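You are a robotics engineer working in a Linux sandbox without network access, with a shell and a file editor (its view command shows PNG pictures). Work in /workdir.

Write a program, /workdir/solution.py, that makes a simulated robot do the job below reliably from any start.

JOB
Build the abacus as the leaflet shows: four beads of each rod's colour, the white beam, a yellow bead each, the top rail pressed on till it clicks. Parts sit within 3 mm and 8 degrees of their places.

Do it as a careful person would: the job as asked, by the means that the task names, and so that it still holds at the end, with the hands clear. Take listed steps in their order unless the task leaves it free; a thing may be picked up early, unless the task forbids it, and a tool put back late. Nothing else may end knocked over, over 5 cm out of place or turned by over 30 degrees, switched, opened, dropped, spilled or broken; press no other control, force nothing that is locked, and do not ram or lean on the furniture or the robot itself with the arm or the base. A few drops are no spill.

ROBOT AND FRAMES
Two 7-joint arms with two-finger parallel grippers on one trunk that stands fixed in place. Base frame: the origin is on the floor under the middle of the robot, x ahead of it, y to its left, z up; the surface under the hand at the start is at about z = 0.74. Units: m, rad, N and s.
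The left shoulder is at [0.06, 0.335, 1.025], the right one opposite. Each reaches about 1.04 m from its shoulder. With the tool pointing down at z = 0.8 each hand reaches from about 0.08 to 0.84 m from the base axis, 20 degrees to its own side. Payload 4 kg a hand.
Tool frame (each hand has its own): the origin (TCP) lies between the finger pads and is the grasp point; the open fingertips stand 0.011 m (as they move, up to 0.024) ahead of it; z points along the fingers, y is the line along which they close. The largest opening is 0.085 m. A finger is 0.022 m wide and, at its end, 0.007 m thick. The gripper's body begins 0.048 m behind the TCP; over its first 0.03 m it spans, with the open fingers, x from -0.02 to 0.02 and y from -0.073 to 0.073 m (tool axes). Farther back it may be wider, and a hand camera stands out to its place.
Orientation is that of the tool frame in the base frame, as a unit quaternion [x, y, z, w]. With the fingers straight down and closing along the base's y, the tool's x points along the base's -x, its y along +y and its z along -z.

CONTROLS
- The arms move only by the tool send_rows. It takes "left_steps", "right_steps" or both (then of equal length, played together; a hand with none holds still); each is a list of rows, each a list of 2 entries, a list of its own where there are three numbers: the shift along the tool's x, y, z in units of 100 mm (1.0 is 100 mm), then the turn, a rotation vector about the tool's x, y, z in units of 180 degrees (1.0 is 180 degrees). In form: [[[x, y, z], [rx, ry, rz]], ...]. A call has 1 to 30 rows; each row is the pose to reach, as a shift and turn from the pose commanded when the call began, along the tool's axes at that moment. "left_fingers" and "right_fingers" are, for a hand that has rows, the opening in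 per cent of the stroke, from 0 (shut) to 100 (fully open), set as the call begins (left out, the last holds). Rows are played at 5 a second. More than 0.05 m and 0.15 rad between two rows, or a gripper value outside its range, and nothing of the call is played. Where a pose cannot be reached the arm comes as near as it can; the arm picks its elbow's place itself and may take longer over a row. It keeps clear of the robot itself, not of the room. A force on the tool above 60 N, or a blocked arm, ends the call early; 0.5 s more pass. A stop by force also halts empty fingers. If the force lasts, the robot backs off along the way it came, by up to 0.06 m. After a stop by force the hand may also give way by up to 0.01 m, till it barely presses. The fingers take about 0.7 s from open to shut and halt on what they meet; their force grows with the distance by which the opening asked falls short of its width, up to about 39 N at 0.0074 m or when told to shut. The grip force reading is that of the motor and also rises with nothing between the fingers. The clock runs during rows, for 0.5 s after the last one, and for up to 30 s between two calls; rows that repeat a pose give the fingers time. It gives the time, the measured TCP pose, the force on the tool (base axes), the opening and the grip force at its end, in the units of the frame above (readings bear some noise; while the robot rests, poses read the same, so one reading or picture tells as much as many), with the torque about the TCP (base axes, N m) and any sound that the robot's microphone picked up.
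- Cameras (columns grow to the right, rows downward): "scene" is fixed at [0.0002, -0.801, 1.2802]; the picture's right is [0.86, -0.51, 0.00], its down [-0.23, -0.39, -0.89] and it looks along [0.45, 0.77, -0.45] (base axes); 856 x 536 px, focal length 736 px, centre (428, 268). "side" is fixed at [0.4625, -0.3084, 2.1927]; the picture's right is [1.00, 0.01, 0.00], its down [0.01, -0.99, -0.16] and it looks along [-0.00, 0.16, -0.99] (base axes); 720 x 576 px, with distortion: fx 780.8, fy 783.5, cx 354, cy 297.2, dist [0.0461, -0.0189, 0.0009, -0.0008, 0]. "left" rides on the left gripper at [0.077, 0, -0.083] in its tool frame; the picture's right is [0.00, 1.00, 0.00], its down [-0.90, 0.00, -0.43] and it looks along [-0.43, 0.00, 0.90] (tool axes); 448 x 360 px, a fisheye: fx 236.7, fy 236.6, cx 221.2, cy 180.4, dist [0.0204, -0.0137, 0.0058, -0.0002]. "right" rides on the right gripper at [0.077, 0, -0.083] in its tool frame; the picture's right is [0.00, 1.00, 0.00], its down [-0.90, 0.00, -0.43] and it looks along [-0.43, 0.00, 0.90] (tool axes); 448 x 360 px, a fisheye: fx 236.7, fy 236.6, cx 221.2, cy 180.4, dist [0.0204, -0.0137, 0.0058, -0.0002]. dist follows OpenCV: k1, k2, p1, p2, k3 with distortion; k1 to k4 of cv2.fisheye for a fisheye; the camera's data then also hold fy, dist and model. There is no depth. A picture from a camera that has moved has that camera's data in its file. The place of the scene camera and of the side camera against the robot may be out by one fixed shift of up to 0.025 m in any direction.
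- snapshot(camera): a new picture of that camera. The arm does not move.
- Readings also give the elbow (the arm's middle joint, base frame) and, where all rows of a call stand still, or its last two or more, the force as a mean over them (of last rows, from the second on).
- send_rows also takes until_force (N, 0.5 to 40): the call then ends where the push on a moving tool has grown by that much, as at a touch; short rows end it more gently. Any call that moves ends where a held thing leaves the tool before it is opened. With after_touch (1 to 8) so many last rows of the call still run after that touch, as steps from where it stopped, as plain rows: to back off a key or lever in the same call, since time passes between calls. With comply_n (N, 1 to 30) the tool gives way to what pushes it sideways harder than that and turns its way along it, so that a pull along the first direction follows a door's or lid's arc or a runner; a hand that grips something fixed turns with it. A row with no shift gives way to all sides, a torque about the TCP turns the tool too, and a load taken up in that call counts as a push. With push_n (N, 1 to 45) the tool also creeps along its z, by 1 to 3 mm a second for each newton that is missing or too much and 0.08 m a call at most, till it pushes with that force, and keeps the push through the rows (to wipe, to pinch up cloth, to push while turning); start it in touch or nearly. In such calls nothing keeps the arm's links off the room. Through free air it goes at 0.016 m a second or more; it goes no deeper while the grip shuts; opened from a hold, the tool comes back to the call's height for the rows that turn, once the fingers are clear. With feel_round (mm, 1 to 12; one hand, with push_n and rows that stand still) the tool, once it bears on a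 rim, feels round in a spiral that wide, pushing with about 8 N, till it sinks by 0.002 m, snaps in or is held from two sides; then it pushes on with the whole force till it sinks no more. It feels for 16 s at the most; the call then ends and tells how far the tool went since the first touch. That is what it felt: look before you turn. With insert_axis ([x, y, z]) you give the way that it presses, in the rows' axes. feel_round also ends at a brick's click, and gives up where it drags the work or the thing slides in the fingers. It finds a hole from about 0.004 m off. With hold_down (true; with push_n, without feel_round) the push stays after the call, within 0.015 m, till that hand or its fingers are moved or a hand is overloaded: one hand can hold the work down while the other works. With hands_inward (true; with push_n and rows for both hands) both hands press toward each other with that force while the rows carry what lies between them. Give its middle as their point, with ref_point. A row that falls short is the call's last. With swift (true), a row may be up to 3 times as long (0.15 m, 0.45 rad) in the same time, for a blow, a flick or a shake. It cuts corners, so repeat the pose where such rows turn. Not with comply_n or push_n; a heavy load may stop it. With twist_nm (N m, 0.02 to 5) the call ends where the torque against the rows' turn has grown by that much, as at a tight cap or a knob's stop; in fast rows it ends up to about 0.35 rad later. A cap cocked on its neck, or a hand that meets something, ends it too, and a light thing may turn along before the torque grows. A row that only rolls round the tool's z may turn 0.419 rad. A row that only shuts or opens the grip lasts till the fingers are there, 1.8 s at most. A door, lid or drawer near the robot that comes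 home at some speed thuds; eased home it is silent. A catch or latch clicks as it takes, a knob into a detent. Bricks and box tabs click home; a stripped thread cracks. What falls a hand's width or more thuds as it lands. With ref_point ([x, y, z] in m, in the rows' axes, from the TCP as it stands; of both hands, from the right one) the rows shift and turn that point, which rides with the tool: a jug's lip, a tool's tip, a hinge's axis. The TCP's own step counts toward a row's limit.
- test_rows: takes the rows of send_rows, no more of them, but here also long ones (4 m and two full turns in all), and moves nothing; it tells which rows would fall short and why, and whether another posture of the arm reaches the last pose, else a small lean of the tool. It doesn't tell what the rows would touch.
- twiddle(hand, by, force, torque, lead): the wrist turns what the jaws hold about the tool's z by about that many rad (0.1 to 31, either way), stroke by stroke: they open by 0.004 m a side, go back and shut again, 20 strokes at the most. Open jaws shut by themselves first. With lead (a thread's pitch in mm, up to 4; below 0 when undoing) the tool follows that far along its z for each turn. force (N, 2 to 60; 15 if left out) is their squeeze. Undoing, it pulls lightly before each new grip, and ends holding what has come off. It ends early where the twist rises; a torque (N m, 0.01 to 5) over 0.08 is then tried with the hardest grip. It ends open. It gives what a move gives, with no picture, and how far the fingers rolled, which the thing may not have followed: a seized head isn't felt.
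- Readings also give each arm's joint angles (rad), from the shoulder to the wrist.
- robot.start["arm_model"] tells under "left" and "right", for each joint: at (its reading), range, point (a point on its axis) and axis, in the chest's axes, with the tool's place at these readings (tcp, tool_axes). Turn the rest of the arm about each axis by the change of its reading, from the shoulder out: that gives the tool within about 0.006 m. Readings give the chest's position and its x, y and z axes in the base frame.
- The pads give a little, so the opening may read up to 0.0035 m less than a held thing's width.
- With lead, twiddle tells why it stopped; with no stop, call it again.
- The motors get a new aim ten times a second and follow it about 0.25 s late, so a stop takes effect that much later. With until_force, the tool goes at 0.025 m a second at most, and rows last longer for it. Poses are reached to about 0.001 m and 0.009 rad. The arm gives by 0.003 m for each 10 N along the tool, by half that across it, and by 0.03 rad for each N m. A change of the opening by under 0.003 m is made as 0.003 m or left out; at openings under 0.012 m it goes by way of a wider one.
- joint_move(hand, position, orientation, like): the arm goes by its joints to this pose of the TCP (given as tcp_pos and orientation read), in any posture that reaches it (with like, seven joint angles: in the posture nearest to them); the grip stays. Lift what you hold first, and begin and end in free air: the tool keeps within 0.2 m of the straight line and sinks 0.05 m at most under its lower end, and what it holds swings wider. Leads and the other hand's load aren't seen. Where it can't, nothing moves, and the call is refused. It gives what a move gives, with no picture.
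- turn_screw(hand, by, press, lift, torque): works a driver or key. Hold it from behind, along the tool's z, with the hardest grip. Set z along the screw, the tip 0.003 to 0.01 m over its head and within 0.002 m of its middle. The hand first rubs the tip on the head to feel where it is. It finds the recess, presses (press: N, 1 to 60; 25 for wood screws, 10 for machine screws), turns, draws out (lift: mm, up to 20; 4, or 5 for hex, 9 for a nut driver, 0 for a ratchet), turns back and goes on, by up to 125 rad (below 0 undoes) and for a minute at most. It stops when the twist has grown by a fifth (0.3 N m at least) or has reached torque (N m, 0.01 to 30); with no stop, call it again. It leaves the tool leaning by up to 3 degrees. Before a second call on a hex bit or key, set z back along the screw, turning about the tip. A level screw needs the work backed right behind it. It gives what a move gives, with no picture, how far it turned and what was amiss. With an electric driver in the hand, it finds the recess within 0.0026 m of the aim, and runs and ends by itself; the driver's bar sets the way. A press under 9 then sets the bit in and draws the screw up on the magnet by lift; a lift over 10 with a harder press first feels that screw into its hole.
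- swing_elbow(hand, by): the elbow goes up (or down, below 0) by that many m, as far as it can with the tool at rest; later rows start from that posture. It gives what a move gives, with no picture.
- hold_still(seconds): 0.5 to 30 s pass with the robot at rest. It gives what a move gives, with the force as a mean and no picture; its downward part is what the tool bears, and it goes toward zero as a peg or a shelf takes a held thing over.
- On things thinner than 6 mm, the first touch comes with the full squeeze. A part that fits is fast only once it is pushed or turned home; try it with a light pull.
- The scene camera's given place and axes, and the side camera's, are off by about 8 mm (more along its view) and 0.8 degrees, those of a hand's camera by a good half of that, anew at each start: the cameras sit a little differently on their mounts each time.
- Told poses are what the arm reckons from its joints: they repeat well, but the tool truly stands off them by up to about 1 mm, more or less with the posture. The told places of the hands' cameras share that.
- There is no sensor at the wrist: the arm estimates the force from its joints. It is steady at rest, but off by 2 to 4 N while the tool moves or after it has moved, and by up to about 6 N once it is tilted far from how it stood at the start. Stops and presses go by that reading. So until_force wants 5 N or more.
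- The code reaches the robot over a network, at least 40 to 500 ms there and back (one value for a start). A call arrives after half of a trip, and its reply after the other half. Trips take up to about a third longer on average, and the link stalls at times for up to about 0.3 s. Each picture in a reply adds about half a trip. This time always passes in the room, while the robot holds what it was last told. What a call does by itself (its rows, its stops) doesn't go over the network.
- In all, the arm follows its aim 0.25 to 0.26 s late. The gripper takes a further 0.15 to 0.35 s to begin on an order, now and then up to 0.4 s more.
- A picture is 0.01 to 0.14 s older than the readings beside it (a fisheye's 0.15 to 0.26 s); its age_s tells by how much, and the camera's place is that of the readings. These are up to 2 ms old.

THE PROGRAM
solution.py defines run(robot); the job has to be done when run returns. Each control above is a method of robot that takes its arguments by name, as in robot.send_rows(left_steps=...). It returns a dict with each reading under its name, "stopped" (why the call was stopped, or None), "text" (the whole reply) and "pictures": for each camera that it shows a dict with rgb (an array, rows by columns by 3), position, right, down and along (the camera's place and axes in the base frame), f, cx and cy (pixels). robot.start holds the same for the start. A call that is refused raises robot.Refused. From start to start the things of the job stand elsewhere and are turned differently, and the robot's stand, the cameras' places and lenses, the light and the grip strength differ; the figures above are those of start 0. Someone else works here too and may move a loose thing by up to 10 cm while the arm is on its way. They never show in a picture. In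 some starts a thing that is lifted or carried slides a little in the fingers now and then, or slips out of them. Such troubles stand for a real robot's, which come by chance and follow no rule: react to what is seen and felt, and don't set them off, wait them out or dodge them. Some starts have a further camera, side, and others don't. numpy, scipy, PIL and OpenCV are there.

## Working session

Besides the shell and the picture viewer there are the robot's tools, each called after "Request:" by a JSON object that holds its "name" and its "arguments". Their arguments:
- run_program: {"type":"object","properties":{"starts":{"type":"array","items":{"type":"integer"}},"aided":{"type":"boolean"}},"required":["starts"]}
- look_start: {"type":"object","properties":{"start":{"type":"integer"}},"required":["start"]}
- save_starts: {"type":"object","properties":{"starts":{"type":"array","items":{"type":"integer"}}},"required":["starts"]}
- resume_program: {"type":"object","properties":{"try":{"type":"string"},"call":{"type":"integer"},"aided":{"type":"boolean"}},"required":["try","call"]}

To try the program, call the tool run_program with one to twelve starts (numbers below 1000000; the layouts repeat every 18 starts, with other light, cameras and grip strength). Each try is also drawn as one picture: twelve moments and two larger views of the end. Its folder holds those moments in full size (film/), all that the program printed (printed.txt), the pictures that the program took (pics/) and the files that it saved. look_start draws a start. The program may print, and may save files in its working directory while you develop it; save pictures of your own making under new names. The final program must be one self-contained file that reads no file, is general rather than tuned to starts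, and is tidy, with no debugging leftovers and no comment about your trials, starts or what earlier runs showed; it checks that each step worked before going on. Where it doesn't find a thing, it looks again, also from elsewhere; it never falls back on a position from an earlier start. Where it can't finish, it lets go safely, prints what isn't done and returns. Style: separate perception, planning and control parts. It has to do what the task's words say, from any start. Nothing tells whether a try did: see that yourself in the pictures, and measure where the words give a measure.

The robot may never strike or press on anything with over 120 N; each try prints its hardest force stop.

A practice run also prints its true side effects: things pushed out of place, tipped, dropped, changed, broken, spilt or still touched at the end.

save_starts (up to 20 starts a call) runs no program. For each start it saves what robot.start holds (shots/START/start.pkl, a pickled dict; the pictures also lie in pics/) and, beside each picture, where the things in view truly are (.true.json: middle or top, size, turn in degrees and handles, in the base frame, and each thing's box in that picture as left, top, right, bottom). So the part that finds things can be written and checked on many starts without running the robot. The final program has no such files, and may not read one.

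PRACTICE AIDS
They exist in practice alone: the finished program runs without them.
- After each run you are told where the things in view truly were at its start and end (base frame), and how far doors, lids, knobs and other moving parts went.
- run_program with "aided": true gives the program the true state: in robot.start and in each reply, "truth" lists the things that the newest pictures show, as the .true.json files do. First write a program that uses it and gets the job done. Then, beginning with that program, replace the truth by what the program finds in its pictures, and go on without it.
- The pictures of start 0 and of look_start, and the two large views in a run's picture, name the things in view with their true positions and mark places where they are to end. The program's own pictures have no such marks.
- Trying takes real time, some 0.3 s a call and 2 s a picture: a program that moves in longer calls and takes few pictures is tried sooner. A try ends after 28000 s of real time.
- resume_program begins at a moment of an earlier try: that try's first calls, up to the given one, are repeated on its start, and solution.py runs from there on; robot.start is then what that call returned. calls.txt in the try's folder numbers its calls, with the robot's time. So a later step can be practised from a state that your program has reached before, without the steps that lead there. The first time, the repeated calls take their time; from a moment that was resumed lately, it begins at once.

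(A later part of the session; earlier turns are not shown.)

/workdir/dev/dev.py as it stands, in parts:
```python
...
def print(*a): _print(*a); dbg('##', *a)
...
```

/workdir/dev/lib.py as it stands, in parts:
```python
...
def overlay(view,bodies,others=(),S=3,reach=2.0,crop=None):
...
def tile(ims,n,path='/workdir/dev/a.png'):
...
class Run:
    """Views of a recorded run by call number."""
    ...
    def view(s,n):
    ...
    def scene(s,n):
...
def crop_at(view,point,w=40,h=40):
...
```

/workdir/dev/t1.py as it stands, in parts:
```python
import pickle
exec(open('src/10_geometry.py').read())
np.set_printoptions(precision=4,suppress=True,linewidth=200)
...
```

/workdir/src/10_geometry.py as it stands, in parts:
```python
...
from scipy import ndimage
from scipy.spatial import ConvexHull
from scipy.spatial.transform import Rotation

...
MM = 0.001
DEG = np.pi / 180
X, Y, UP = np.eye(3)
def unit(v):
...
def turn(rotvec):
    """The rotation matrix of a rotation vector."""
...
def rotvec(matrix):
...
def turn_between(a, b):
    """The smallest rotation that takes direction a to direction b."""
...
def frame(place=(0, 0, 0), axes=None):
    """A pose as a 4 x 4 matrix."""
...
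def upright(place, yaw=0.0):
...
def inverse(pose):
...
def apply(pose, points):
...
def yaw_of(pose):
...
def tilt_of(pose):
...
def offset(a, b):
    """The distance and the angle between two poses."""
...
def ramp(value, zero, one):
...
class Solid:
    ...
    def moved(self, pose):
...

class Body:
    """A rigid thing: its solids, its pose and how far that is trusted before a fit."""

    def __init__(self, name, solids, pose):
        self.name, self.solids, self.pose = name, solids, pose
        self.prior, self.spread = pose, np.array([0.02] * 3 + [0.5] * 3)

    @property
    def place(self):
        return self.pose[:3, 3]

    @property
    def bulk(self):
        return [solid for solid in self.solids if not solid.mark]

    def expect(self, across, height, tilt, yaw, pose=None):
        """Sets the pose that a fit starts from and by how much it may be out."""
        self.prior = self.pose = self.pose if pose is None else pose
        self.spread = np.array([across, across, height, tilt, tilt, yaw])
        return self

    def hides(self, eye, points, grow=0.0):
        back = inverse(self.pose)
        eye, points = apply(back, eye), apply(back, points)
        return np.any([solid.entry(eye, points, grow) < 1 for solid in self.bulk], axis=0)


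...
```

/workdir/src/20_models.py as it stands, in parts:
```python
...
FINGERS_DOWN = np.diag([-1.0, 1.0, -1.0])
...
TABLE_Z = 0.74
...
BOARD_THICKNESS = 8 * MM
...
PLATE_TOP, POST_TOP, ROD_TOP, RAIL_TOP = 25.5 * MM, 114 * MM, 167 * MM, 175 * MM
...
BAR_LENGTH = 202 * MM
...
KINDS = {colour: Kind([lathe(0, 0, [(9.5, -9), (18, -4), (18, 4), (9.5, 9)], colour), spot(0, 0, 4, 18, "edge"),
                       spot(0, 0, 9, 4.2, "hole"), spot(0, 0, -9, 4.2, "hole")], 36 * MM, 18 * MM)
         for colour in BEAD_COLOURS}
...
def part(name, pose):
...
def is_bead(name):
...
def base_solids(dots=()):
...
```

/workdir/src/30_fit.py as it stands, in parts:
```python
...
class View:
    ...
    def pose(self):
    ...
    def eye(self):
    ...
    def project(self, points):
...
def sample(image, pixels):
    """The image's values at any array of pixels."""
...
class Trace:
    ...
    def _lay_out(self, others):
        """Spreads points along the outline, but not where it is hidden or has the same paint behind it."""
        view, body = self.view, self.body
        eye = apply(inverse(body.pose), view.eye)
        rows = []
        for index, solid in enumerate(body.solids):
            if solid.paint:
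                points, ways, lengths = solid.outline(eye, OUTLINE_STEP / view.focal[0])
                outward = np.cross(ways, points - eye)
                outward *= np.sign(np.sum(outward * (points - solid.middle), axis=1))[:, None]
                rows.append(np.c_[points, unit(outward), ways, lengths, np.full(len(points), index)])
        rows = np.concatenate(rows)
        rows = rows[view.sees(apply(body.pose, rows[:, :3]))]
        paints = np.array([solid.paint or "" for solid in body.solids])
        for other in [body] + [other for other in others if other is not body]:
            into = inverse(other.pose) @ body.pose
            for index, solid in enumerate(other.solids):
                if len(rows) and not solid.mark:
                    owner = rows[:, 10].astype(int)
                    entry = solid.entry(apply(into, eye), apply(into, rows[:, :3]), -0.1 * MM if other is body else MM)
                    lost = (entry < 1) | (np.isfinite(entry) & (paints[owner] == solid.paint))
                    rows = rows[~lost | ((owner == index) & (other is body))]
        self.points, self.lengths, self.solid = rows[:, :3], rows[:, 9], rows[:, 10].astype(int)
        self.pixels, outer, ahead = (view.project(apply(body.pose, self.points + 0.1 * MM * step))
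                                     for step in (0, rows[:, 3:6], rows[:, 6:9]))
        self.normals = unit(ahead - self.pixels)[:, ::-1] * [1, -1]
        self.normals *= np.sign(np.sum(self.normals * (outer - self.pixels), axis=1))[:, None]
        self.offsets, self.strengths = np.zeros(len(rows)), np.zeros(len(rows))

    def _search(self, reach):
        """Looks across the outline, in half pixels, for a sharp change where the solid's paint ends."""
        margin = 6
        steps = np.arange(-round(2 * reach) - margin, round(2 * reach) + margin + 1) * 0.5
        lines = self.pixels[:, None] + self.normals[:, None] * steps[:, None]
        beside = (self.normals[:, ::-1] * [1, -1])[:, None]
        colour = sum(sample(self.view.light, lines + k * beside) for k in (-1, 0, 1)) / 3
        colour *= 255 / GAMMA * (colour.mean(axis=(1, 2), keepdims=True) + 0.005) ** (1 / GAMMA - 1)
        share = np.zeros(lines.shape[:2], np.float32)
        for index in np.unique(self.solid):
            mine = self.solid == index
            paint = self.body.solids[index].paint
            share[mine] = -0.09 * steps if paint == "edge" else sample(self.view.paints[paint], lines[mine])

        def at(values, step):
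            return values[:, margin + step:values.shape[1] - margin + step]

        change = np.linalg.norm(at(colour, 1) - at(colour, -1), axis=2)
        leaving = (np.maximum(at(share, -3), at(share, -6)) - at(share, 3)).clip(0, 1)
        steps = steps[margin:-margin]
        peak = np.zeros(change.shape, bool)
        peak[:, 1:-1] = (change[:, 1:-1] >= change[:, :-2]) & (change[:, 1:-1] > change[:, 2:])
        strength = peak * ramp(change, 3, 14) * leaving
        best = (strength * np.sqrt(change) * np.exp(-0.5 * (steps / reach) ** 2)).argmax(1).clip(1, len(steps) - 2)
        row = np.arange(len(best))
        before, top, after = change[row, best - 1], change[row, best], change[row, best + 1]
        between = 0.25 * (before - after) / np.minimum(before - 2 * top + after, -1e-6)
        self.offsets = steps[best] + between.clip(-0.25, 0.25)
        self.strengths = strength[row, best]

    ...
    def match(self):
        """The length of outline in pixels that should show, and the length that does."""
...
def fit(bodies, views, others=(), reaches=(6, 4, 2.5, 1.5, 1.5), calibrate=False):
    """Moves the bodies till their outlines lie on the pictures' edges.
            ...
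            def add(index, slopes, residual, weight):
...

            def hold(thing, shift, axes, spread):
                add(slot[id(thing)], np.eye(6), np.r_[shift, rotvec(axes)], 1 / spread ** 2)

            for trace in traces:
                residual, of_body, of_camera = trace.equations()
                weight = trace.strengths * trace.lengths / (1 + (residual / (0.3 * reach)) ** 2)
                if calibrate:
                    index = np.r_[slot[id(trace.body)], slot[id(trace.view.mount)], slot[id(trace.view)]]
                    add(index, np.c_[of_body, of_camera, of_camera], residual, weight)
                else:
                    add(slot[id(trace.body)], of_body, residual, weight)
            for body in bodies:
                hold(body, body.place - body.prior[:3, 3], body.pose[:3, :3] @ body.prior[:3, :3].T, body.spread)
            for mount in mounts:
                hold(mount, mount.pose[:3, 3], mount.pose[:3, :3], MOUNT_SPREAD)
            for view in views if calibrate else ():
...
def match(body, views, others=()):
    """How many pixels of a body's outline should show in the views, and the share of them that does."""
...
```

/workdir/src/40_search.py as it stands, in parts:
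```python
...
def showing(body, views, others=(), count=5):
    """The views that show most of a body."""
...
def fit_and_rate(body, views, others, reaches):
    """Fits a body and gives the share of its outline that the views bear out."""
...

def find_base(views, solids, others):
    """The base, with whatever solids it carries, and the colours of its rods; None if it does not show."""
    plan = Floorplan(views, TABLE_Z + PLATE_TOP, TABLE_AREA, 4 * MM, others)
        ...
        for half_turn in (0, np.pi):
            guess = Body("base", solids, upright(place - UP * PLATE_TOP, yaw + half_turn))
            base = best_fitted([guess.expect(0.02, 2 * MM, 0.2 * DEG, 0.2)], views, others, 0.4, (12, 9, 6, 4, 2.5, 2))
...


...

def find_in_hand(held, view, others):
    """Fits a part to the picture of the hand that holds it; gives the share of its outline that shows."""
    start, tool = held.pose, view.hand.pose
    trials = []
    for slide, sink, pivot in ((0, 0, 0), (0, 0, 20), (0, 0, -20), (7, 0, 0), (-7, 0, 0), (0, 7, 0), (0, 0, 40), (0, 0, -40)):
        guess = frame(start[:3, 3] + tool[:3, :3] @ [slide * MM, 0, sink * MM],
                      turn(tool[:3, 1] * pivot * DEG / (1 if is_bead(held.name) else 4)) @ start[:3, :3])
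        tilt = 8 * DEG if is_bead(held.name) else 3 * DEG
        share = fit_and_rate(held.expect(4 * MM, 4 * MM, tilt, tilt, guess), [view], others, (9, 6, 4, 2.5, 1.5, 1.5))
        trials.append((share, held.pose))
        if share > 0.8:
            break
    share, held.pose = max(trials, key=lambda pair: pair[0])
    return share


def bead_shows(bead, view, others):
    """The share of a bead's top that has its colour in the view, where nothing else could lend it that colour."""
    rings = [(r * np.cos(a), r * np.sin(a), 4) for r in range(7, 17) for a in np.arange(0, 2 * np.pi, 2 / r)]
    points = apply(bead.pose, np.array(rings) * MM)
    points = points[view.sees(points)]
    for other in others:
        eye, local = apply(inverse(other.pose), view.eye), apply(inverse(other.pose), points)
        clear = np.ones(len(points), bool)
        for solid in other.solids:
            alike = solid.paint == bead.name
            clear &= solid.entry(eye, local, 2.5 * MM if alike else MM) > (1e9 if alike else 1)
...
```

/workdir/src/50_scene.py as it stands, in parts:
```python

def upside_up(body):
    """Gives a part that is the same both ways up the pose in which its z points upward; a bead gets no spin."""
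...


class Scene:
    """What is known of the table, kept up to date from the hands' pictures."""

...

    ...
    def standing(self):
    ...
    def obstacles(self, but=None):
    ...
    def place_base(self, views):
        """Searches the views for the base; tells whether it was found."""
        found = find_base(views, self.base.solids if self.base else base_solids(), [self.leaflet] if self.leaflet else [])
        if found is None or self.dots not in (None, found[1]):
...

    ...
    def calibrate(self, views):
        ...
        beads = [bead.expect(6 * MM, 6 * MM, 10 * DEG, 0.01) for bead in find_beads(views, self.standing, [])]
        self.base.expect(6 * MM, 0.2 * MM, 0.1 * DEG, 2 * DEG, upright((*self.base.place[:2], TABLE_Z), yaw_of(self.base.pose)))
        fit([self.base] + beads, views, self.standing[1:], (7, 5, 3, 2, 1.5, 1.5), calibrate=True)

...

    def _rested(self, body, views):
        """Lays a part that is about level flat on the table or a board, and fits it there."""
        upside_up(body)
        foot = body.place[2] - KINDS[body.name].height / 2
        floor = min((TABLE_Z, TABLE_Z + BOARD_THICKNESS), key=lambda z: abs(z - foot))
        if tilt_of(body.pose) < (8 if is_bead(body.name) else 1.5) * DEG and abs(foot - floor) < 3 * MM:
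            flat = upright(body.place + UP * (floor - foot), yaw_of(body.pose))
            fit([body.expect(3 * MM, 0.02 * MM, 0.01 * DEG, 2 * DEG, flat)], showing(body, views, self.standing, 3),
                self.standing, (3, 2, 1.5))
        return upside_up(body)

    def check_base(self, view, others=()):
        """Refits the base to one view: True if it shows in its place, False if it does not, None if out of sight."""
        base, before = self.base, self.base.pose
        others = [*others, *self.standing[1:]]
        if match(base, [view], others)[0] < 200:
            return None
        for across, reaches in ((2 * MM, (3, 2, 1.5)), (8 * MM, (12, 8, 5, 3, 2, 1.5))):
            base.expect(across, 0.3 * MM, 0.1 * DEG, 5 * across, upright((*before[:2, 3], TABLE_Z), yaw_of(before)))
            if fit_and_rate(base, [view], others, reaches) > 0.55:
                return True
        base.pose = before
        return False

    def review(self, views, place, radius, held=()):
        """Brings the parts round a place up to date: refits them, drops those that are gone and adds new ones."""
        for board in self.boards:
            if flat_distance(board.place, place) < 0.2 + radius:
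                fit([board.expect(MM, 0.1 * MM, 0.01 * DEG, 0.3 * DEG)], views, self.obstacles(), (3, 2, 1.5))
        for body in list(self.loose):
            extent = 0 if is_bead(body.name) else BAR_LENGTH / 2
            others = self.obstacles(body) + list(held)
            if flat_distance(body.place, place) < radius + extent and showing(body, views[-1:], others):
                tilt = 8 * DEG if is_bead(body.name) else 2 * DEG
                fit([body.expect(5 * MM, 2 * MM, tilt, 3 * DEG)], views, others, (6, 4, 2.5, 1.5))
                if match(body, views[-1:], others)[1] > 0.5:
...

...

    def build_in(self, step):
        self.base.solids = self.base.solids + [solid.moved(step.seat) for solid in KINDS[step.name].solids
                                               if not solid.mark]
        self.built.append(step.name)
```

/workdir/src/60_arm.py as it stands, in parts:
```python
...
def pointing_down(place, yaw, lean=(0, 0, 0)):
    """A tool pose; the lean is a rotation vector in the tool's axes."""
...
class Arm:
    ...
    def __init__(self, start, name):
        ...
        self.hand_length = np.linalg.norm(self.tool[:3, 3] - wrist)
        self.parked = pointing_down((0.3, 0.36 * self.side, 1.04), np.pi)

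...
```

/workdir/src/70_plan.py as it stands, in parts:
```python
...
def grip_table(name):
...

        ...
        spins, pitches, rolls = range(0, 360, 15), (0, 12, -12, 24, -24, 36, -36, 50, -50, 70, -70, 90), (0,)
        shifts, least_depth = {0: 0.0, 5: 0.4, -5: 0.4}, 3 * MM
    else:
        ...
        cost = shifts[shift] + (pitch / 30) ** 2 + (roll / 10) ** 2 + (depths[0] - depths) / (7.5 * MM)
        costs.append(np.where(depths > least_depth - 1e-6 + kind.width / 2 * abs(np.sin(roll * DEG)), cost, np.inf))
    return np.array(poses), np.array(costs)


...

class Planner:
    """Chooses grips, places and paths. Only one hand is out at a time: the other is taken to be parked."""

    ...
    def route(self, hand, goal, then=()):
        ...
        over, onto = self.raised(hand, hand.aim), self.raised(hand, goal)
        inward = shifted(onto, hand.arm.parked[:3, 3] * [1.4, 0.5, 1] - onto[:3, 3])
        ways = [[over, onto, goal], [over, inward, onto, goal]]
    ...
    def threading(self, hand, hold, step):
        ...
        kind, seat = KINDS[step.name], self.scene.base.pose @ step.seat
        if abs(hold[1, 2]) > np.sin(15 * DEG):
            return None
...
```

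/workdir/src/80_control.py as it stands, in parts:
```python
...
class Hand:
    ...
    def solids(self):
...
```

View /workdir/dev/a.png

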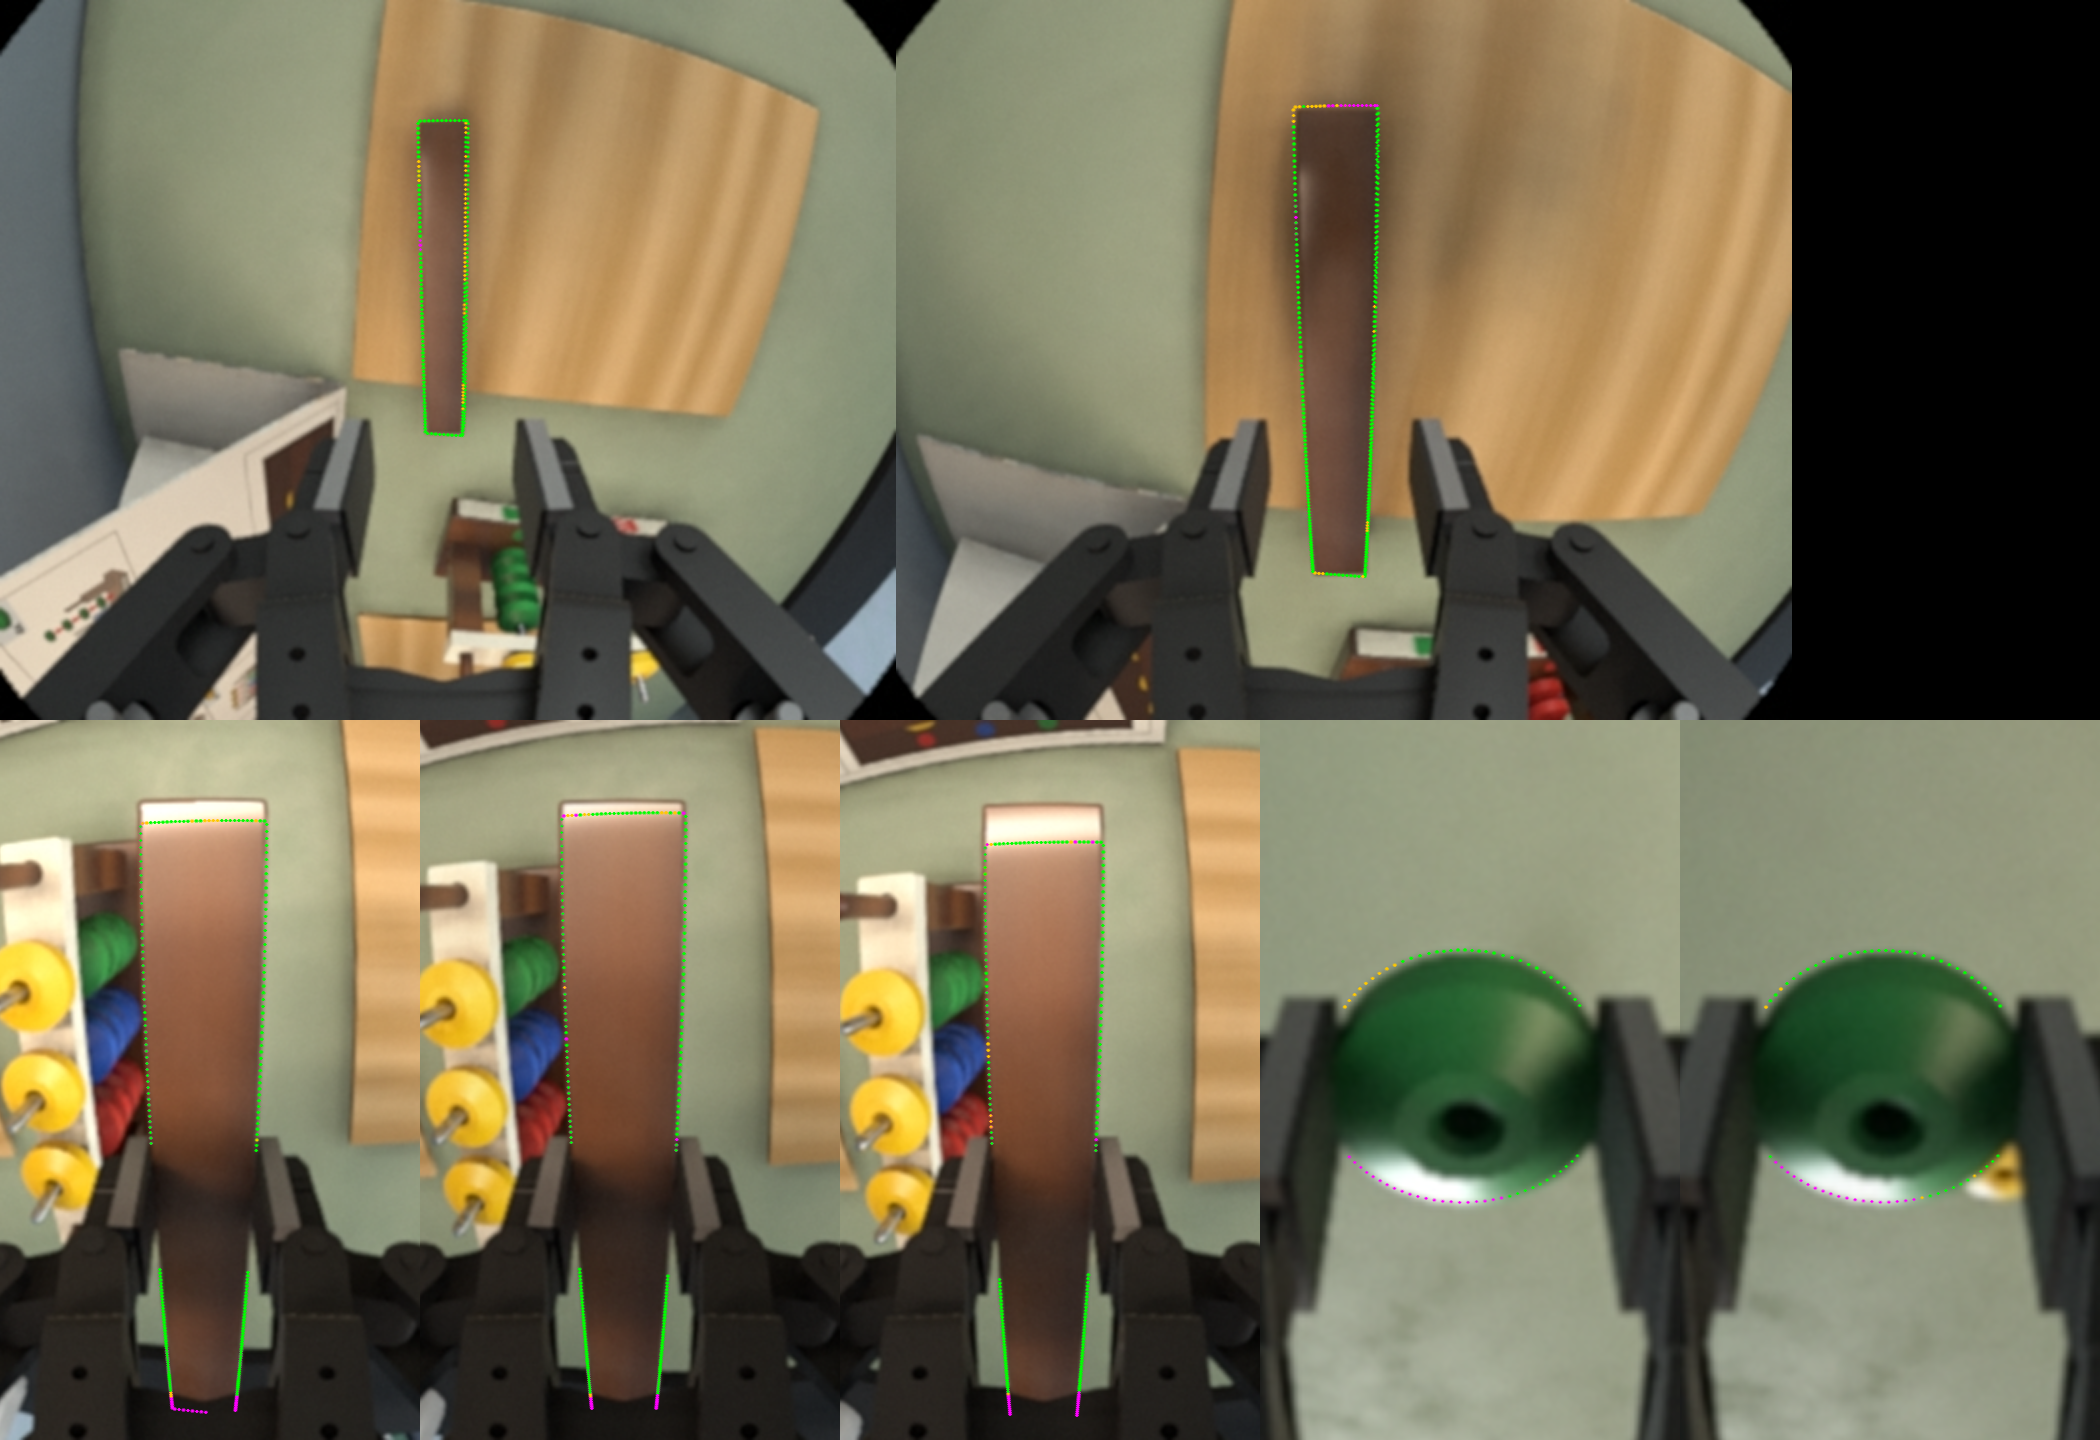

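```bash
cd /workdir && cat > dev/t14.py <<'EOF'
exec(open('dev/lib.py').read())
R=Run('010_start17')
for n,col,rows in ((336,221,(34,60)),(356,221,(36,70)),(182,205,(245,266))):
    v=R.view(n); print(n); 
    a=v.rgb[rows[0]:rows[1],col-1:col+2].mean(1); print(a.round().astype(int).T); print(np.linalg.norm(np.diff(a,axis=0),axis=1).round().astype(int))
# blur by start: ratio at strongest edges of the start pictures
for s in range(0,38):
    st=pickle.load(open(f'shots/{s}/start.pkl','rb')); out=[]
    for h in ('left','right'):
        g=((st['pictures'][h]['rgb']/255.)**2.2).mean(2).astype('float32')[60:340,60:390]
        gx,gy=cv2.Sobel(g,-1,1,0),cv2.Sobel(g,-1,0,1); m=np.hypot(gx,gy); ys,xs=np.nonzero(m>np.percentile(m,98.5)); p=np.c_[xs,ys].astype(float); nn=unit(np.c_[gx[ys,xs],gy[ys,xs]])
        f=lambda d:sample(g,p+nn*d)
        c=f(.5)-f(-.5); pk=(c>f(1.5)-f(.5))&(c>f(-.5)-f(-1.5)); out.append(np.percentile((c/np.maximum(f(2.5)-f(-2.5),1e-3))[pk],[10,50]))
    print(s,np.ravel(out),end=' | ')
EOF
python dev/t14.py
```

```text
336
[[197 197 198 196 186 173 208 255 255 255 255 255 255 255 255 255 253 253 247 239 232 225 220 214 211 208]
 [195 195 195 190 174 155 191 247 255 255 255 255 255 253 247 236 224 213 201 191 183 176 170 165 162 159]
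 [157 157 158 155 141 126 168 230 243 247 246 242 235 227 216 203 190 180 168 158 150 143 137 132 129 126]]
[ 0  2  6 23 27 65 96 15  4  1  4  7  8 13 17 18 15 17 16 13 12 10  9  6  5]
356
[[180 181 181 183 180 169 173 205 231 243 251 255 255 255 255 255 255 255 255 255 255 255 255 254 251 244 237 227 220 215 209 204 201 199]
 [179 180 179 179 169 145 137 163 188 202 215 228 237 244 251 255 255 255 254 254 252 246 238 228 217 205 194 183 175 169 163 158 154 152]
 [145 145 144 144 135 112 106 132 157 171 183 196 206 216 225 231 233 233 232 230 226 218 208 196 184 172 162 152 144 139 132 127 123 121]]
[ 1  1  2 14 35 10 49 44 23 19 18 14 13 11  7  3  0  1  2  4 10 12 16 17 18 17 18 13  9 11  9  6  3]
182
[[ 59  68  85 114 148 181 210 232 245 250 253 248 223 185 159 154 155 156 157 155 157]
 [ 94 102 118 145 176 206 232 249 255 255 255 251 227 190 165 160 162 162 163 162 163]
 [ 64  74  93 123 158 192 221 241 252 254 254 246 218 176 147 139 140 140 141 141 142]]
[16 30 50 58 56 49 33 18  6  3 10 45 67 47 10  2  1  1  1  2]
0 [0.45 0.54 0.47 0.58] | 1 [0.4  0.46 0.39 0.45] | 2 [0.42 0.51 0.44 0.51] | 3 [0.48 0.62 0.37 0.43] | 4 [0.42 0.47 0.41 0.46] | 5 [0.34 0.37 0.44 0.54] | 6 [0.48 0.61 0.39 0.44] | 7 [0.42 0.51 0.47 0.58] | 8 [0.42 0.49 0.45 0.54] | 9 [0.42 0.52 0.44 0.5 ] | 10 [0.37 0.42 0.37 0.42] | 11 [0.36 0.4  0.42 0.48] | 12 [0.47 0.58 0.37 0.42] | 13 [0.41 0.47 0.34 0.37] | 14 [0.39 0.46 0.45 0.54] | 15 [0.34 0.38 0.47 0.56] | 16 [0.36 0.41 0.35 0.39] | 17 [0.39 0.47 0.33 0.37] | 18 [0.35 0.4  0.45 0.54] | 19 [0.34 0.38 0.43 0.53] | 20 [0.44 0.54 0.38 0.44] | 21 [0.36 0.42 0.45 0.55] | 22 [0.44 0.53 0.35 0.39] | 23 [0.48 0.59 0.39 0.44] | 24 [0.41 0.47 0.44 0.52] | 25 [0.39 0.47 0.41 0.47] | 26 [0.32 0.35 0.36 0.39] | 27 [0.38 0.44 0.37 0.42] | 28 [0.39 0.47 0.36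 0.4 ] | 29 [0.46 0.54 0.37 0.41] | 30 [0.35 0.4  0.35 0.39] | 31 [0.47 0.57 0.37 0.42] | 32 [0.42 0.52 0.41 0.46] | 33 [0.4  0.47 0.41 0.48] | 34 [0.42 0.5  0.46 0.55] | 35 [0.46 0.6  0.35 0.39] | 36 [0.41 0.48 0.41 0.47] | 37 [0.38 0.43 0.41 0.46] | 
```

```bash
cd /workdir && python - <<'EOF'
def edit(p, *pairs):
    s=open(p).read()
    for a,b in pairs:
        assert s.count(a)==1,(p,a,s.count(a))
        s=s.replace(a,b)
    open(p,'w').write(s)
def between(p,a,b,new):
    s=open(p).read(); i=s.index(a); j=s.index(b,i) if b else len(s); open(p,'w').write(s[:i]+new+s[j:])

edit('src/10_geometry.py',
("from scipy.spatial import ConvexHull\n","from scipy.optimize import linprog\nfrom scipy.spatial import ConvexHull\n"))
between('src/10_geometry.py','class Body:','    def hides','''class Body:
    """A rigid thing: its solids, the solids that it carries, its pose and how far that is trusted before a fit."""

    def __init__(self, name, solids, pose, cargo=()):
        self.name, self.solids, self.cargo = name, solids, list(cargo)
        self.expect(0.02, 0.02, 0.5, 0.5, pose)

    @property
    def place(self):
        return self.pose[:3, 3]

    @property
    def bulk(self):
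        return [solid for solid in self.solids if not solid.mark] + self.cargo

    def expect_along(self, axes, shifts, turns, pose=None):
        """Sets the pose that a fit starts from, and by how much it may be out along and about the given axes."""
        self.prior = self.pose = self.pose if pose is None else pose
        self.axes, self.spread = axes, np.r_[shifts, turns]
        return self

    def expect(self, across, height, tilt, yaw, pose=None):
        return self.expect_along(np.eye(3), (across, across, height), (tilt, tilt, yaw), pose)

''')
edit('src/30_fit.py',
("for index, solid in enumerate(other.solids):\n                if len(rows)","for index, solid in enumerate(other.solids + other.cargo):\n                if len(rows)"),
('''        """Looks across the outline, in half pixels, for a sharp change where the solid's paint ends."""''',
 '''        """Looks across the outline, in half pixels, for a change where the paint ends, sharper than a highlight's."""'''),
("        leaving = (np.maximum","        sharp = ramp(change / (np.linalg.norm(at(colour, 5) - at(colour, -5), axis=2) + 1e-6), 0.23, 0.31)\n        leaving = (np.maximum"),
("peak * ramp(change, 3, 14) * leaving","peak * ramp(change, 3, 14) * sharp * leaving"),
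('''            def hold(thing, shift, axes, spread):
                add(slot[id(thing)], np.eye(6), np.r_[shift, rotvec(axes)], 1 / spread ** 2)
''','''            def hold(thing, shift, spin, spread, axes=np.eye(3)):
                slopes = np.kron(np.eye(2), axes.T)
                add(slot[id(thing)], slopes, slopes @ np.r_[shift, rotvec(spin)], 1 / spread ** 2)
'''),
("                hold(body, body.place - body.prior[:3, 3], body.pose[:3, :3] @ body.prior[:3, :3].T, body.spread)",
 "                hold(body, body.place - body.prior[:3, 3], body.pose[:3, :3] @ body.prior[:3, :3].T,\n                     body.spread, body.axes)"))
edit('src/40_search.py',
('''def find_base(views, solids, others):
    """The base, with whatever solids it carries, and the colours of its rods; None if it does not show."""''',
 '''def find_base(views, cargo, others):
    """The base and the colours of its rods; None if it does not show."""'''),
('''guess = Body("base", solids, upright(place - UP * PLATE_TOP, yaw + half_turn))''','''guess = Body("base", base_solids(), upright(place - UP * PLATE_TOP, yaw + half_turn), cargo)'''),
("        for solid in other.solids:\n            alike","        for solid in other.solids + other.cargo:\n            alike"))
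between('src/40_search.py','def find_in_hand','def bead_shows','''def find_in_hand(held, view, others):
    """Fits a part to the picture of the hand that holds it; gives the share of its outline that shows.

    The pads leave it free to slide along their faces and to pivot between them.
    """
    start, axes = held.pose, view.hand.pose[:3, :3]
    pivot, roll = (20 * DEG, 3 * DEG) if is_bead(held.name) else (5 * DEG, 0.1 * DEG)
    trials = []
    for slide, sink, swing in ((0, 0, 0), (1, 0, 0), (-1, 0, 0), (0, 1, 0), (0, 0, 1), (0, 0, -1),
                               (2, 0, 0), (-2, 0, 0), (0, 0, 2), (0, 0, -2)):
        guess = frame(start[:3, 3] + axes @ [slide, 0, sink] * 6 * MM, turn(axes[:, 1] * swing * pivot) @ start[:3, :3])
        held.expect_along(axes, np.array([4, 1, 3]) * MM, (roll, 0.4 * pivot, roll), guess)
        share = fit_and_rate(held, [view], others, (8, 5, 3, 2, 1.5, 1.5))
        distance, angle = offset(start, held.pose)
        trials.append((share - 2 * distance - 0.03 * angle / pivot, share, held.pose))
        if share > 0.95:
            break
    _, share, held.pose = max(trials, key=lambda trial: trial[0])
    return share


''')
between('src/50_scene.py','class Scene:','class Scene:','''def lying_pose(body, boards):
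    """The pose in which the table and the boards bear a part that lies at this place and yaw."""
    kind = KINDS[body.name]
    level = upright(body.place * [1, 1, 0], yaw_of(body.pose))
    length, width = (0.013, 0.013) if is_bead(body.name) else (BAR_LENGTH, kind.width)
    foot = np.array(list(itertools.product(np.linspace(-length, length, 41), np.linspace(-width, width, 14), [0]))) / 2
    floor = np.full(len(foot), TABLE_Z)
    for board in boards:
        on_board = np.abs(apply(inverse(board.pose) @ level, foot)[:, :2]) < board.solids[0].high[:2]
        floor[on_board.all(axis=1)] = TABLE_Z + BOARD_THICKNESS
    z, along, across = linprog([1, 0, 0], -np.c_[np.ones(len(foot)), foot[:, :2]], -floor, bounds=(None, None)).x
    normal = unit([-along, -across, 1])
    return level @ frame(UP * (z + kind.height / 2 / normal[2]), turn_between(UP, normal))


''')
edit('src/50_scene.py',
("found = find_base(views, self.base.solids if self.base else base_solids(), [self.leaflet] if self.leaflet else [])",
 "found = find_base(views, self.base.cargo if self.base else [], [self.leaflet] if self.leaflet else [])"),
("        self.base.expect(6 * MM, 0.2 * MM, 0.1 * DEG, 2 * DEG, upright((*self.base.place[:2], TABLE_Z), yaw_of(self.base.pose)))\n",
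 "        self.base.expect(6 * MM, 0.2 * MM, 0.1 * DEG, 2 * DEG, on_table(self.base.pose))\n"),
("def upside_up(body):","def on_table(pose):\n    return upright((*pose[:2, 3], TABLE_Z), yaw_of(pose))\n\n\ndef upside_up(body):"))
between('src/50_scene.py','    def _rested','    def review','''    def _rested(self, body, views):
        """Fits a part as it would lie on the table and the boards, if that suits the pictures."""
        free = upside_up(body).pose
        if is_bead(body.name) and tilt_of(free) > 8 * DEG:
            return body
        views = showing(body, views, self.standing, 3)
        least = match(body, views, self.standing)[1] - 0.2
        for _ in range(2):
            body.expect(3 * MM, 0.02 * MM, 0.01 * DEG, 2 * DEG, lying_pose(body, self.boards))
            share = fit_and_rate(body, views, self.standing, (3, 2, 1.5))
        if share < least or abs(body.place[2] - free[2, 3]) > 5 * MM:
            body.pose = free
        return upside_up(body)

    def check_base(self, view, others=()):
        """Refits the base to one view: True if it shows in its place, False if it does not, None if out of sight."""
        base, before = self.base, self.base.pose
        others = [*others, *self.standing[1:]]
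        if match(base, [view], others)[0] < 450:
            return None
        for across, reaches in ((2 * MM, (3, 2, 1.5)), (8 * MM, (12, 8, 5, 3, 2, 1.5))):
            base.expect(across, 0.3 * MM, 0.1 * DEG, 5 * across, on_table(before))
            if fit_and_rate(base, [view], others, reaches) > 0.55:
                return True
        base.pose = before
        return False

    def still_there(self, body, view):
        """Whether a close view shows a loose part where it was; refits it in its own plane."""
        before = body.pose
        body.expect_along(before[:3, :3], np.array([2, 2, 0.05]) * MM, np.array([0.05, 0.05, 1]) * DEG)
        share = fit_and_rate(body, [view], self.obstacles(body), (7, 4, 2.5, 1.5))
        return share > 0.4 and offset(before, body.pose)[0] < 4 * MM

''')
between('src/50_scene.py','    def build_in',None,'''    def build_in(self, step):
        self.base.cargo += [solid.moved(step.seat) for solid in KINDS[step.name].solids if not solid.mark]
        self.built.append(step.name)
''')
edit('src/60_arm.py',("pointing_down((0.3, 0.36 * self.side, 1.04), np.pi)","pointing_down((0.42, 0.36 * self.side, 1.06), np.pi)"))
edit('src/70_plan.py',
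("shifts, least_depth = {0: 0.0, 5: 0.4, -5: 0.4}, 3 * MM","shifts, least_depth = {0: 0.0, 5: 0.4, -5: 0.4}, 0.0"),
("        costs.append(np.where(depths > least_depth - 1e-6 + kind.width / 2 * abs(np.sin(roll * DEG)), cost, np.inf))",
 "        spare = depths - least_depth - kind.width / 2 * abs(np.sin(roll * DEG))\n        costs.append(np.where(spare > -1e-6, cost + 2 * ramp(spare, 3 * MM, 0), np.inf))"),
('''class Planner:''','''def flat_hold(hold):
    """The hold of a bar once its sides lie flat against the pads."""
    y = Y * np.sign(hold[1, 1])
    x = unit(hold[:3, 0] * [1, 0, 1])
    return frame(hold[:3, 3], np.c_[x, y, np.cross(x, y)])


class Planner:'''),
("if abs(hold[1, 2]) > np.sin(15 * DEG):","if abs(hold[1, 2]) > np.sin((15 if is_bead(step.name) else 3) * DEG):"),
("hand.arm.parked[:3, 3] * [1.4, 0.5, 1]","hand.arm.parked[:3, 3] * [1, 0.5, 1]"))
s=open('dev/lib.py').read()
EOF
cat > dev/t15.py <<'EOF'
exec(open('dev/lib.py').read())
for name in ('010_start17','010_start3'):
    R=Run(name); print(name)
    for n in R.snaps:
        if n not in R.states or n<43: continue
        h=R.log[n][1]['camera']; held,hold=R.states[n]['holds'][h]; v=R.view(n); sc=R.scene(n); hb=[]
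        if held:
            if not is_bead(held): hold=flat_hold(hold)
            if held=='rail' and name=='010_start17': hold=frame((-.010,0,.0195),FINGERS_DOWN)
            b=Body(held,[s for s in KINDS[held].solids if s.paint!='hole' or not is_bead(held)],v.hand.pose@hold); sh=find_in_hand(b,v,sc.standing); hb=[b]
            o=inverse(v.hand.pose)@b.pose; print(n,held,f'{sh:.2f}',o[:3,3]/MM,o[:2,2]/DEG,end=' ')
        if name=='010_start17': sc.base.pose=upright((.5855,.0263,.74),-4.9*DEG)
        r=sc.check_base(v,hb); m=match(sc.base,[v],hb+sc.standing[1:])
        if held or r is False or (r and m[1]<.68): print(n,'base',r,sc.base.place/MM,np.array(m))
EOF
python dev/t15.py
```

```text
010_start17
52 red 1.00 [-0.45  0.29 16.27] [-0.04 -0.04] 52 base True [585.64  26.12 740.11] [805.36   0.85]
67 red 1.00 [-0.14  0.03 15.7 ] [-0.48 -0.12] 67 base True [586.06  25.7  740.08] [793.73   0.88]
81 red 1.00 [ 0.68  0.09 15.97] [-0.24 -0.41] 81 base True [586.25  26.18 740.02] [773.37   0.89]
95 red 1.00 [-0.48  0.17 16.19] [-0.28 -0.08] 95 base True [585.99  25.63 739.97] [768.37   0.89]
109 blue 0.96 [-0.32  0.19 16.78] [-0.21  0.1 ] 109 base True [586.15  26.33 740.01] [745.18   0.89]
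123 blue 0.98 [-0.25  0.16 16.  ] [-0.09 -0.46] 123 base True [585.97  25.74 740.03] [728.63   0.92]
137 blue 0.97 [-0.8   0.01 16.09] [-0.29 -0.03] 137 base True [586.02  25.97 740.05] [694.28   0.91]
152 blue 0.97 [-1.02 -0.13 15.88] [ 0.6  -0.58] 152 base True [585.09  26.73 740.2 ] [683.74   0.94]
167 green 0.99 [ 0.11  0.14 15.42] [-0.31  0.11] 167 base True [586.22  26.34 739.95] [637.24   0.93]
182 green 0.74 [-0.17  0.57 15.92] [-0.65 -0.07] 182 base None [585.5  26.3 740. ] [400.29   0.89]
184 green 0.95 [-0.13  0.69 15.91] [0.09 0.03] 184 base True [585.52  25.96 740.05] [668.91   0.93]
186 green 0.84 [ 0.    0.19 16.32] [-0.14 -0.63] 186 base None [585.5  26.3 740. ] [319.17   0.99]
188 green 0.92 [ 0.07  0.09 16.37] [0.13 0.22] 188 base True [585.42  25.85 739.94] [604.82   0.78]
190 green 0.67 [-0.38  0.47 16.24] [0.15 0.03] 190 base None [585.5  26.3 740. ] [298.23   0.93]
205 green 0.97 [-0.36  0.33 16.11] [-0.11  0.36] 205 base True [585.92  26.21 739.91] [620.93   0.94]
231 green 0.98 [-0.04  0.22 15.99] [ 0.21 -0.3 ] 231 base True [585.29  26.56 740.04] [606.69   0.94]
245 green 0.97 [ 0.17  0.21 15.08] [0.5  0.49] 245 base True [585.36  26.56 740.24] [590.13   0.92]
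247 green 0.94 [ 0.72  0.59 15.29] [-0.4  0.4] 247 base True [585.9   26.55 740.05] [499.66   0.88]
249 green 0.94 [ 0.51 -0.14 15.02] [-0.16  0.52] 249 base True [585.45  26.41 740.1 ] [593.86   0.91]
251 green 0.96 [-0.09  0.04 15.63] [0.55 0.19] 251 base True [585.69  26.8  740.06] [500.58   0.89]
253 green 0.95 [ 0.13  0.16 15.66] [0.13 0.42] 253 base True [585.52  26.59 740.03] [601.97   0.91]
267 beam 0.98 [-9.44  0.25 19.83] [-0.23  0.  ] 267 base True [585.77  26.03 740.1 ] [486.64   0.93]
273 base False [585.5  26.3 740. ] [748.92   0.53]
275 base True [585.74  26.54 740.07] [709.92   0.58]
279 base True [585.46  25.92 739.96] [769.08   0.62]
281 base True [585.2   26.41 740.02] [671.88   0.64]
292 yellow 0.98 [-0.43 -0.3  16.62] [ 0.34 -0.16] 292 base True [586.32  26.35 739.98] [596.05   0.96]
306 yellow 0.99 [-0.97 -0.05 16.38] [-0.03  0.38] 306 base True [585.65  26.27 739.89] [557.89   0.97]
322 yellow 0.97 [-0.83 -0.21 14.97] [ 0.13 -0.04] 322 base True [585.21  26.76 740.05] [473.65   0.92]
336 rail 0.72 [-9.8   0.09 20.14] [3.01 0.  ] 336 base None [585.5  26.3 740. ] [156.5    0.83]
341 rail 0.76 [-9.93  0.24 19.57] [4.17 0.02] 341 base None [585.5  26.3 740. ] [146.89   0.68]
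346 rail 0.71 [-10.13   0.07  19.41] [4.19 0.  ] 346 base None [585.5  26.3 740. ] [141.26   0.74]
351 rail 0.73 [-10.03   0.1   18.91] [5.16 0.01] 351 base None [585.5  26.3 740. ] [140.25   0.8 ]
356 rail 0.76 [-9.96 -0.12 19.57] [ 6.73 -0.  ] 356 base None [585.5  26.3 740. ] [136.05   0.8 ]
361 rail 0.77 [-11.11   0.25  18.1 ] [ 6.44 -0.01] 361 base None [585.5  26.3 740. ] [134.63   0.72]
366 rail 0.81 [-8.99 -0.18 18.65] [8.58 0.  ] 366 base None [585.5  26.3 740. ] [134.32   0.77]
371 rail 0.83 [-9.15 -0.08 17.94] [ 9.43 -0.  ] 371 base None [585.5  26.3 740. ] [135.91   0.73]
376 rail 0.82 [-9.6  -0.05 17.68] [10.21 -0.01] 376 base None [585.5  26.3 740. ] [131.25   0.76]
381 rail 0.75 [-7.99 -0.19 17.95] [10.84 -0.01] 381 base None [585.5  26.3 740. ] [132.79   0.76]
010_start3
52 red 0.96 [-0.24  0.72 16.  ] [ 0.1  -0.35] 52 base True [555.99  -6.07 740.11] [633.31   0.87]
67 red 0.84 [-0.46  1.49 17.65] [11.96  0.01] 67 base True [555.99  -6.27 740.13] [584.32   0.94]
81 red 0.81 [-2.21  1.81 19.57] [24.95  0.14] 81 base True [555.85  -6.6  740.3 ] [540.42   0.95]
153 red 0.94 [ 4.51  1.   22.73] [35.12  0.01] 153 base True [555.76  -5.98 740.16] [563.11   0.88]
167 blue 0.98 [ 0.13  1.65 15.57] [0.2  0.86] 167 base True [555.83  -6.55 740.26] [710.4    0.91]
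181 blue 0.94 [-0.77  1.97 15.74] [-0.34 -0.06] 181 base True [555.65  -6.82 740.17] [682.83   0.91]
199 blue 1.00 [-5.92  1.15 15.92] [ 0.12 -0.14] 199 base True [556.23  -6.16 740.19] [654.9   0.9]
214 blue 0.89 [-0.58  1.66 17.99] [12.46 -0.09] 214 base True [555.67  -6.14 740.13] [572.17   0.94]
229 green 0.98 [-0.34  0.93 15.95] [ 0.21 -0.03] 229 base True [556.14  -5.85 740.2 ] [741.37   0.84]
245 green 0.97 [-0.49  1.94 16.09] [-0.13  0.12] 245 base True [555.6   -6.96 740.14] [701.35   0.89]
261 green 0.96 [-0.08  1.25 15.78] [ 0.11 -0.58] 261 base True [556.38  -6.14 740.16] [709.64   0.86]
275 green 1.00 [ 3.95  0.95 23.58] [35.43  0.03] 275 base True [556.    -5.67 740.15] [613.96   0.88]
289 beam 0.97 [-11.24   0.83  18.5 ] [ 0.06 -0.  ] 289 base None [555.96  -6.05 739.94] [426.5    0.89]
295 base True [556.02  -6.15 739.99] [678.56   0.65]
310 yellow 0.98 [-0.44  0.78 15.78] [0.87 0.25] 310 base True [556.05  -5.88 740.04] [501.07   0.89]
326 yellow 0.97 [-0.84  1.61 15.51] [0.03 0.23] 326 base True [555.64  -6.44 740.08] [518.36   0.94]
340 yellow 0.96 [ 0.46  1.7  16.13] [0.16 0.72] 340 base True [555.52  -6.62 740.11] [535.47   0.91]
365 rail 0.79 [-9.87  0.72 17.72] [-0.44  0.01] 365 base None [555.78  -6.82 740.19] [166.67   0.8 ]
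375 base True [556.42  -6.45 739.94] [480.54   0.62]
377 base True [556.09  -5.5  740.02] [558.99   0.57]
381 base True [556.56  -6.23 740.04] [496.41   0.63]
```

```bash
cd /workdir && cat > dev/t16.py <<'EOF'
exec(open('dev/lib.py').read())
ims=[]
R=Run('010_start17')
for n in (273,281,336):
    v=R.view(n); sc=R.scene(n); sc.base.pose=upright((.5855,.0263,.74),-4.9*DEG); h=R.log[n][1]['camera']; held,hold=R.states[n]['holds'][h]
    hb=[part(held,v.hand.pose@hold)] if held else []
    ims.append(overlay(v,[sc.base],hb,S=3,crop=crop_at(v,sc.base.place+UP*.09,100,130)))
R=Run('010_start3')
for n in (181,229,6):
    v=R.view(n); im=overlay(v,[],S=3); w=v.hand.solids
    for s in w[:2]:
        for p in v.project(apply(v.hand.pose,s.corners)): cv2.circle(im,tuple(((p+.5)*3-.5).round().astype(int)),2,(0,255,255),-1)
    ims.append(im[150*3:330*3,120*3:320*3] if n>6 else im[150*3:330*3,120*3:320*3])
tile(ims,3)
EOF
python dev/t16.py
```

```text
(no output)
```

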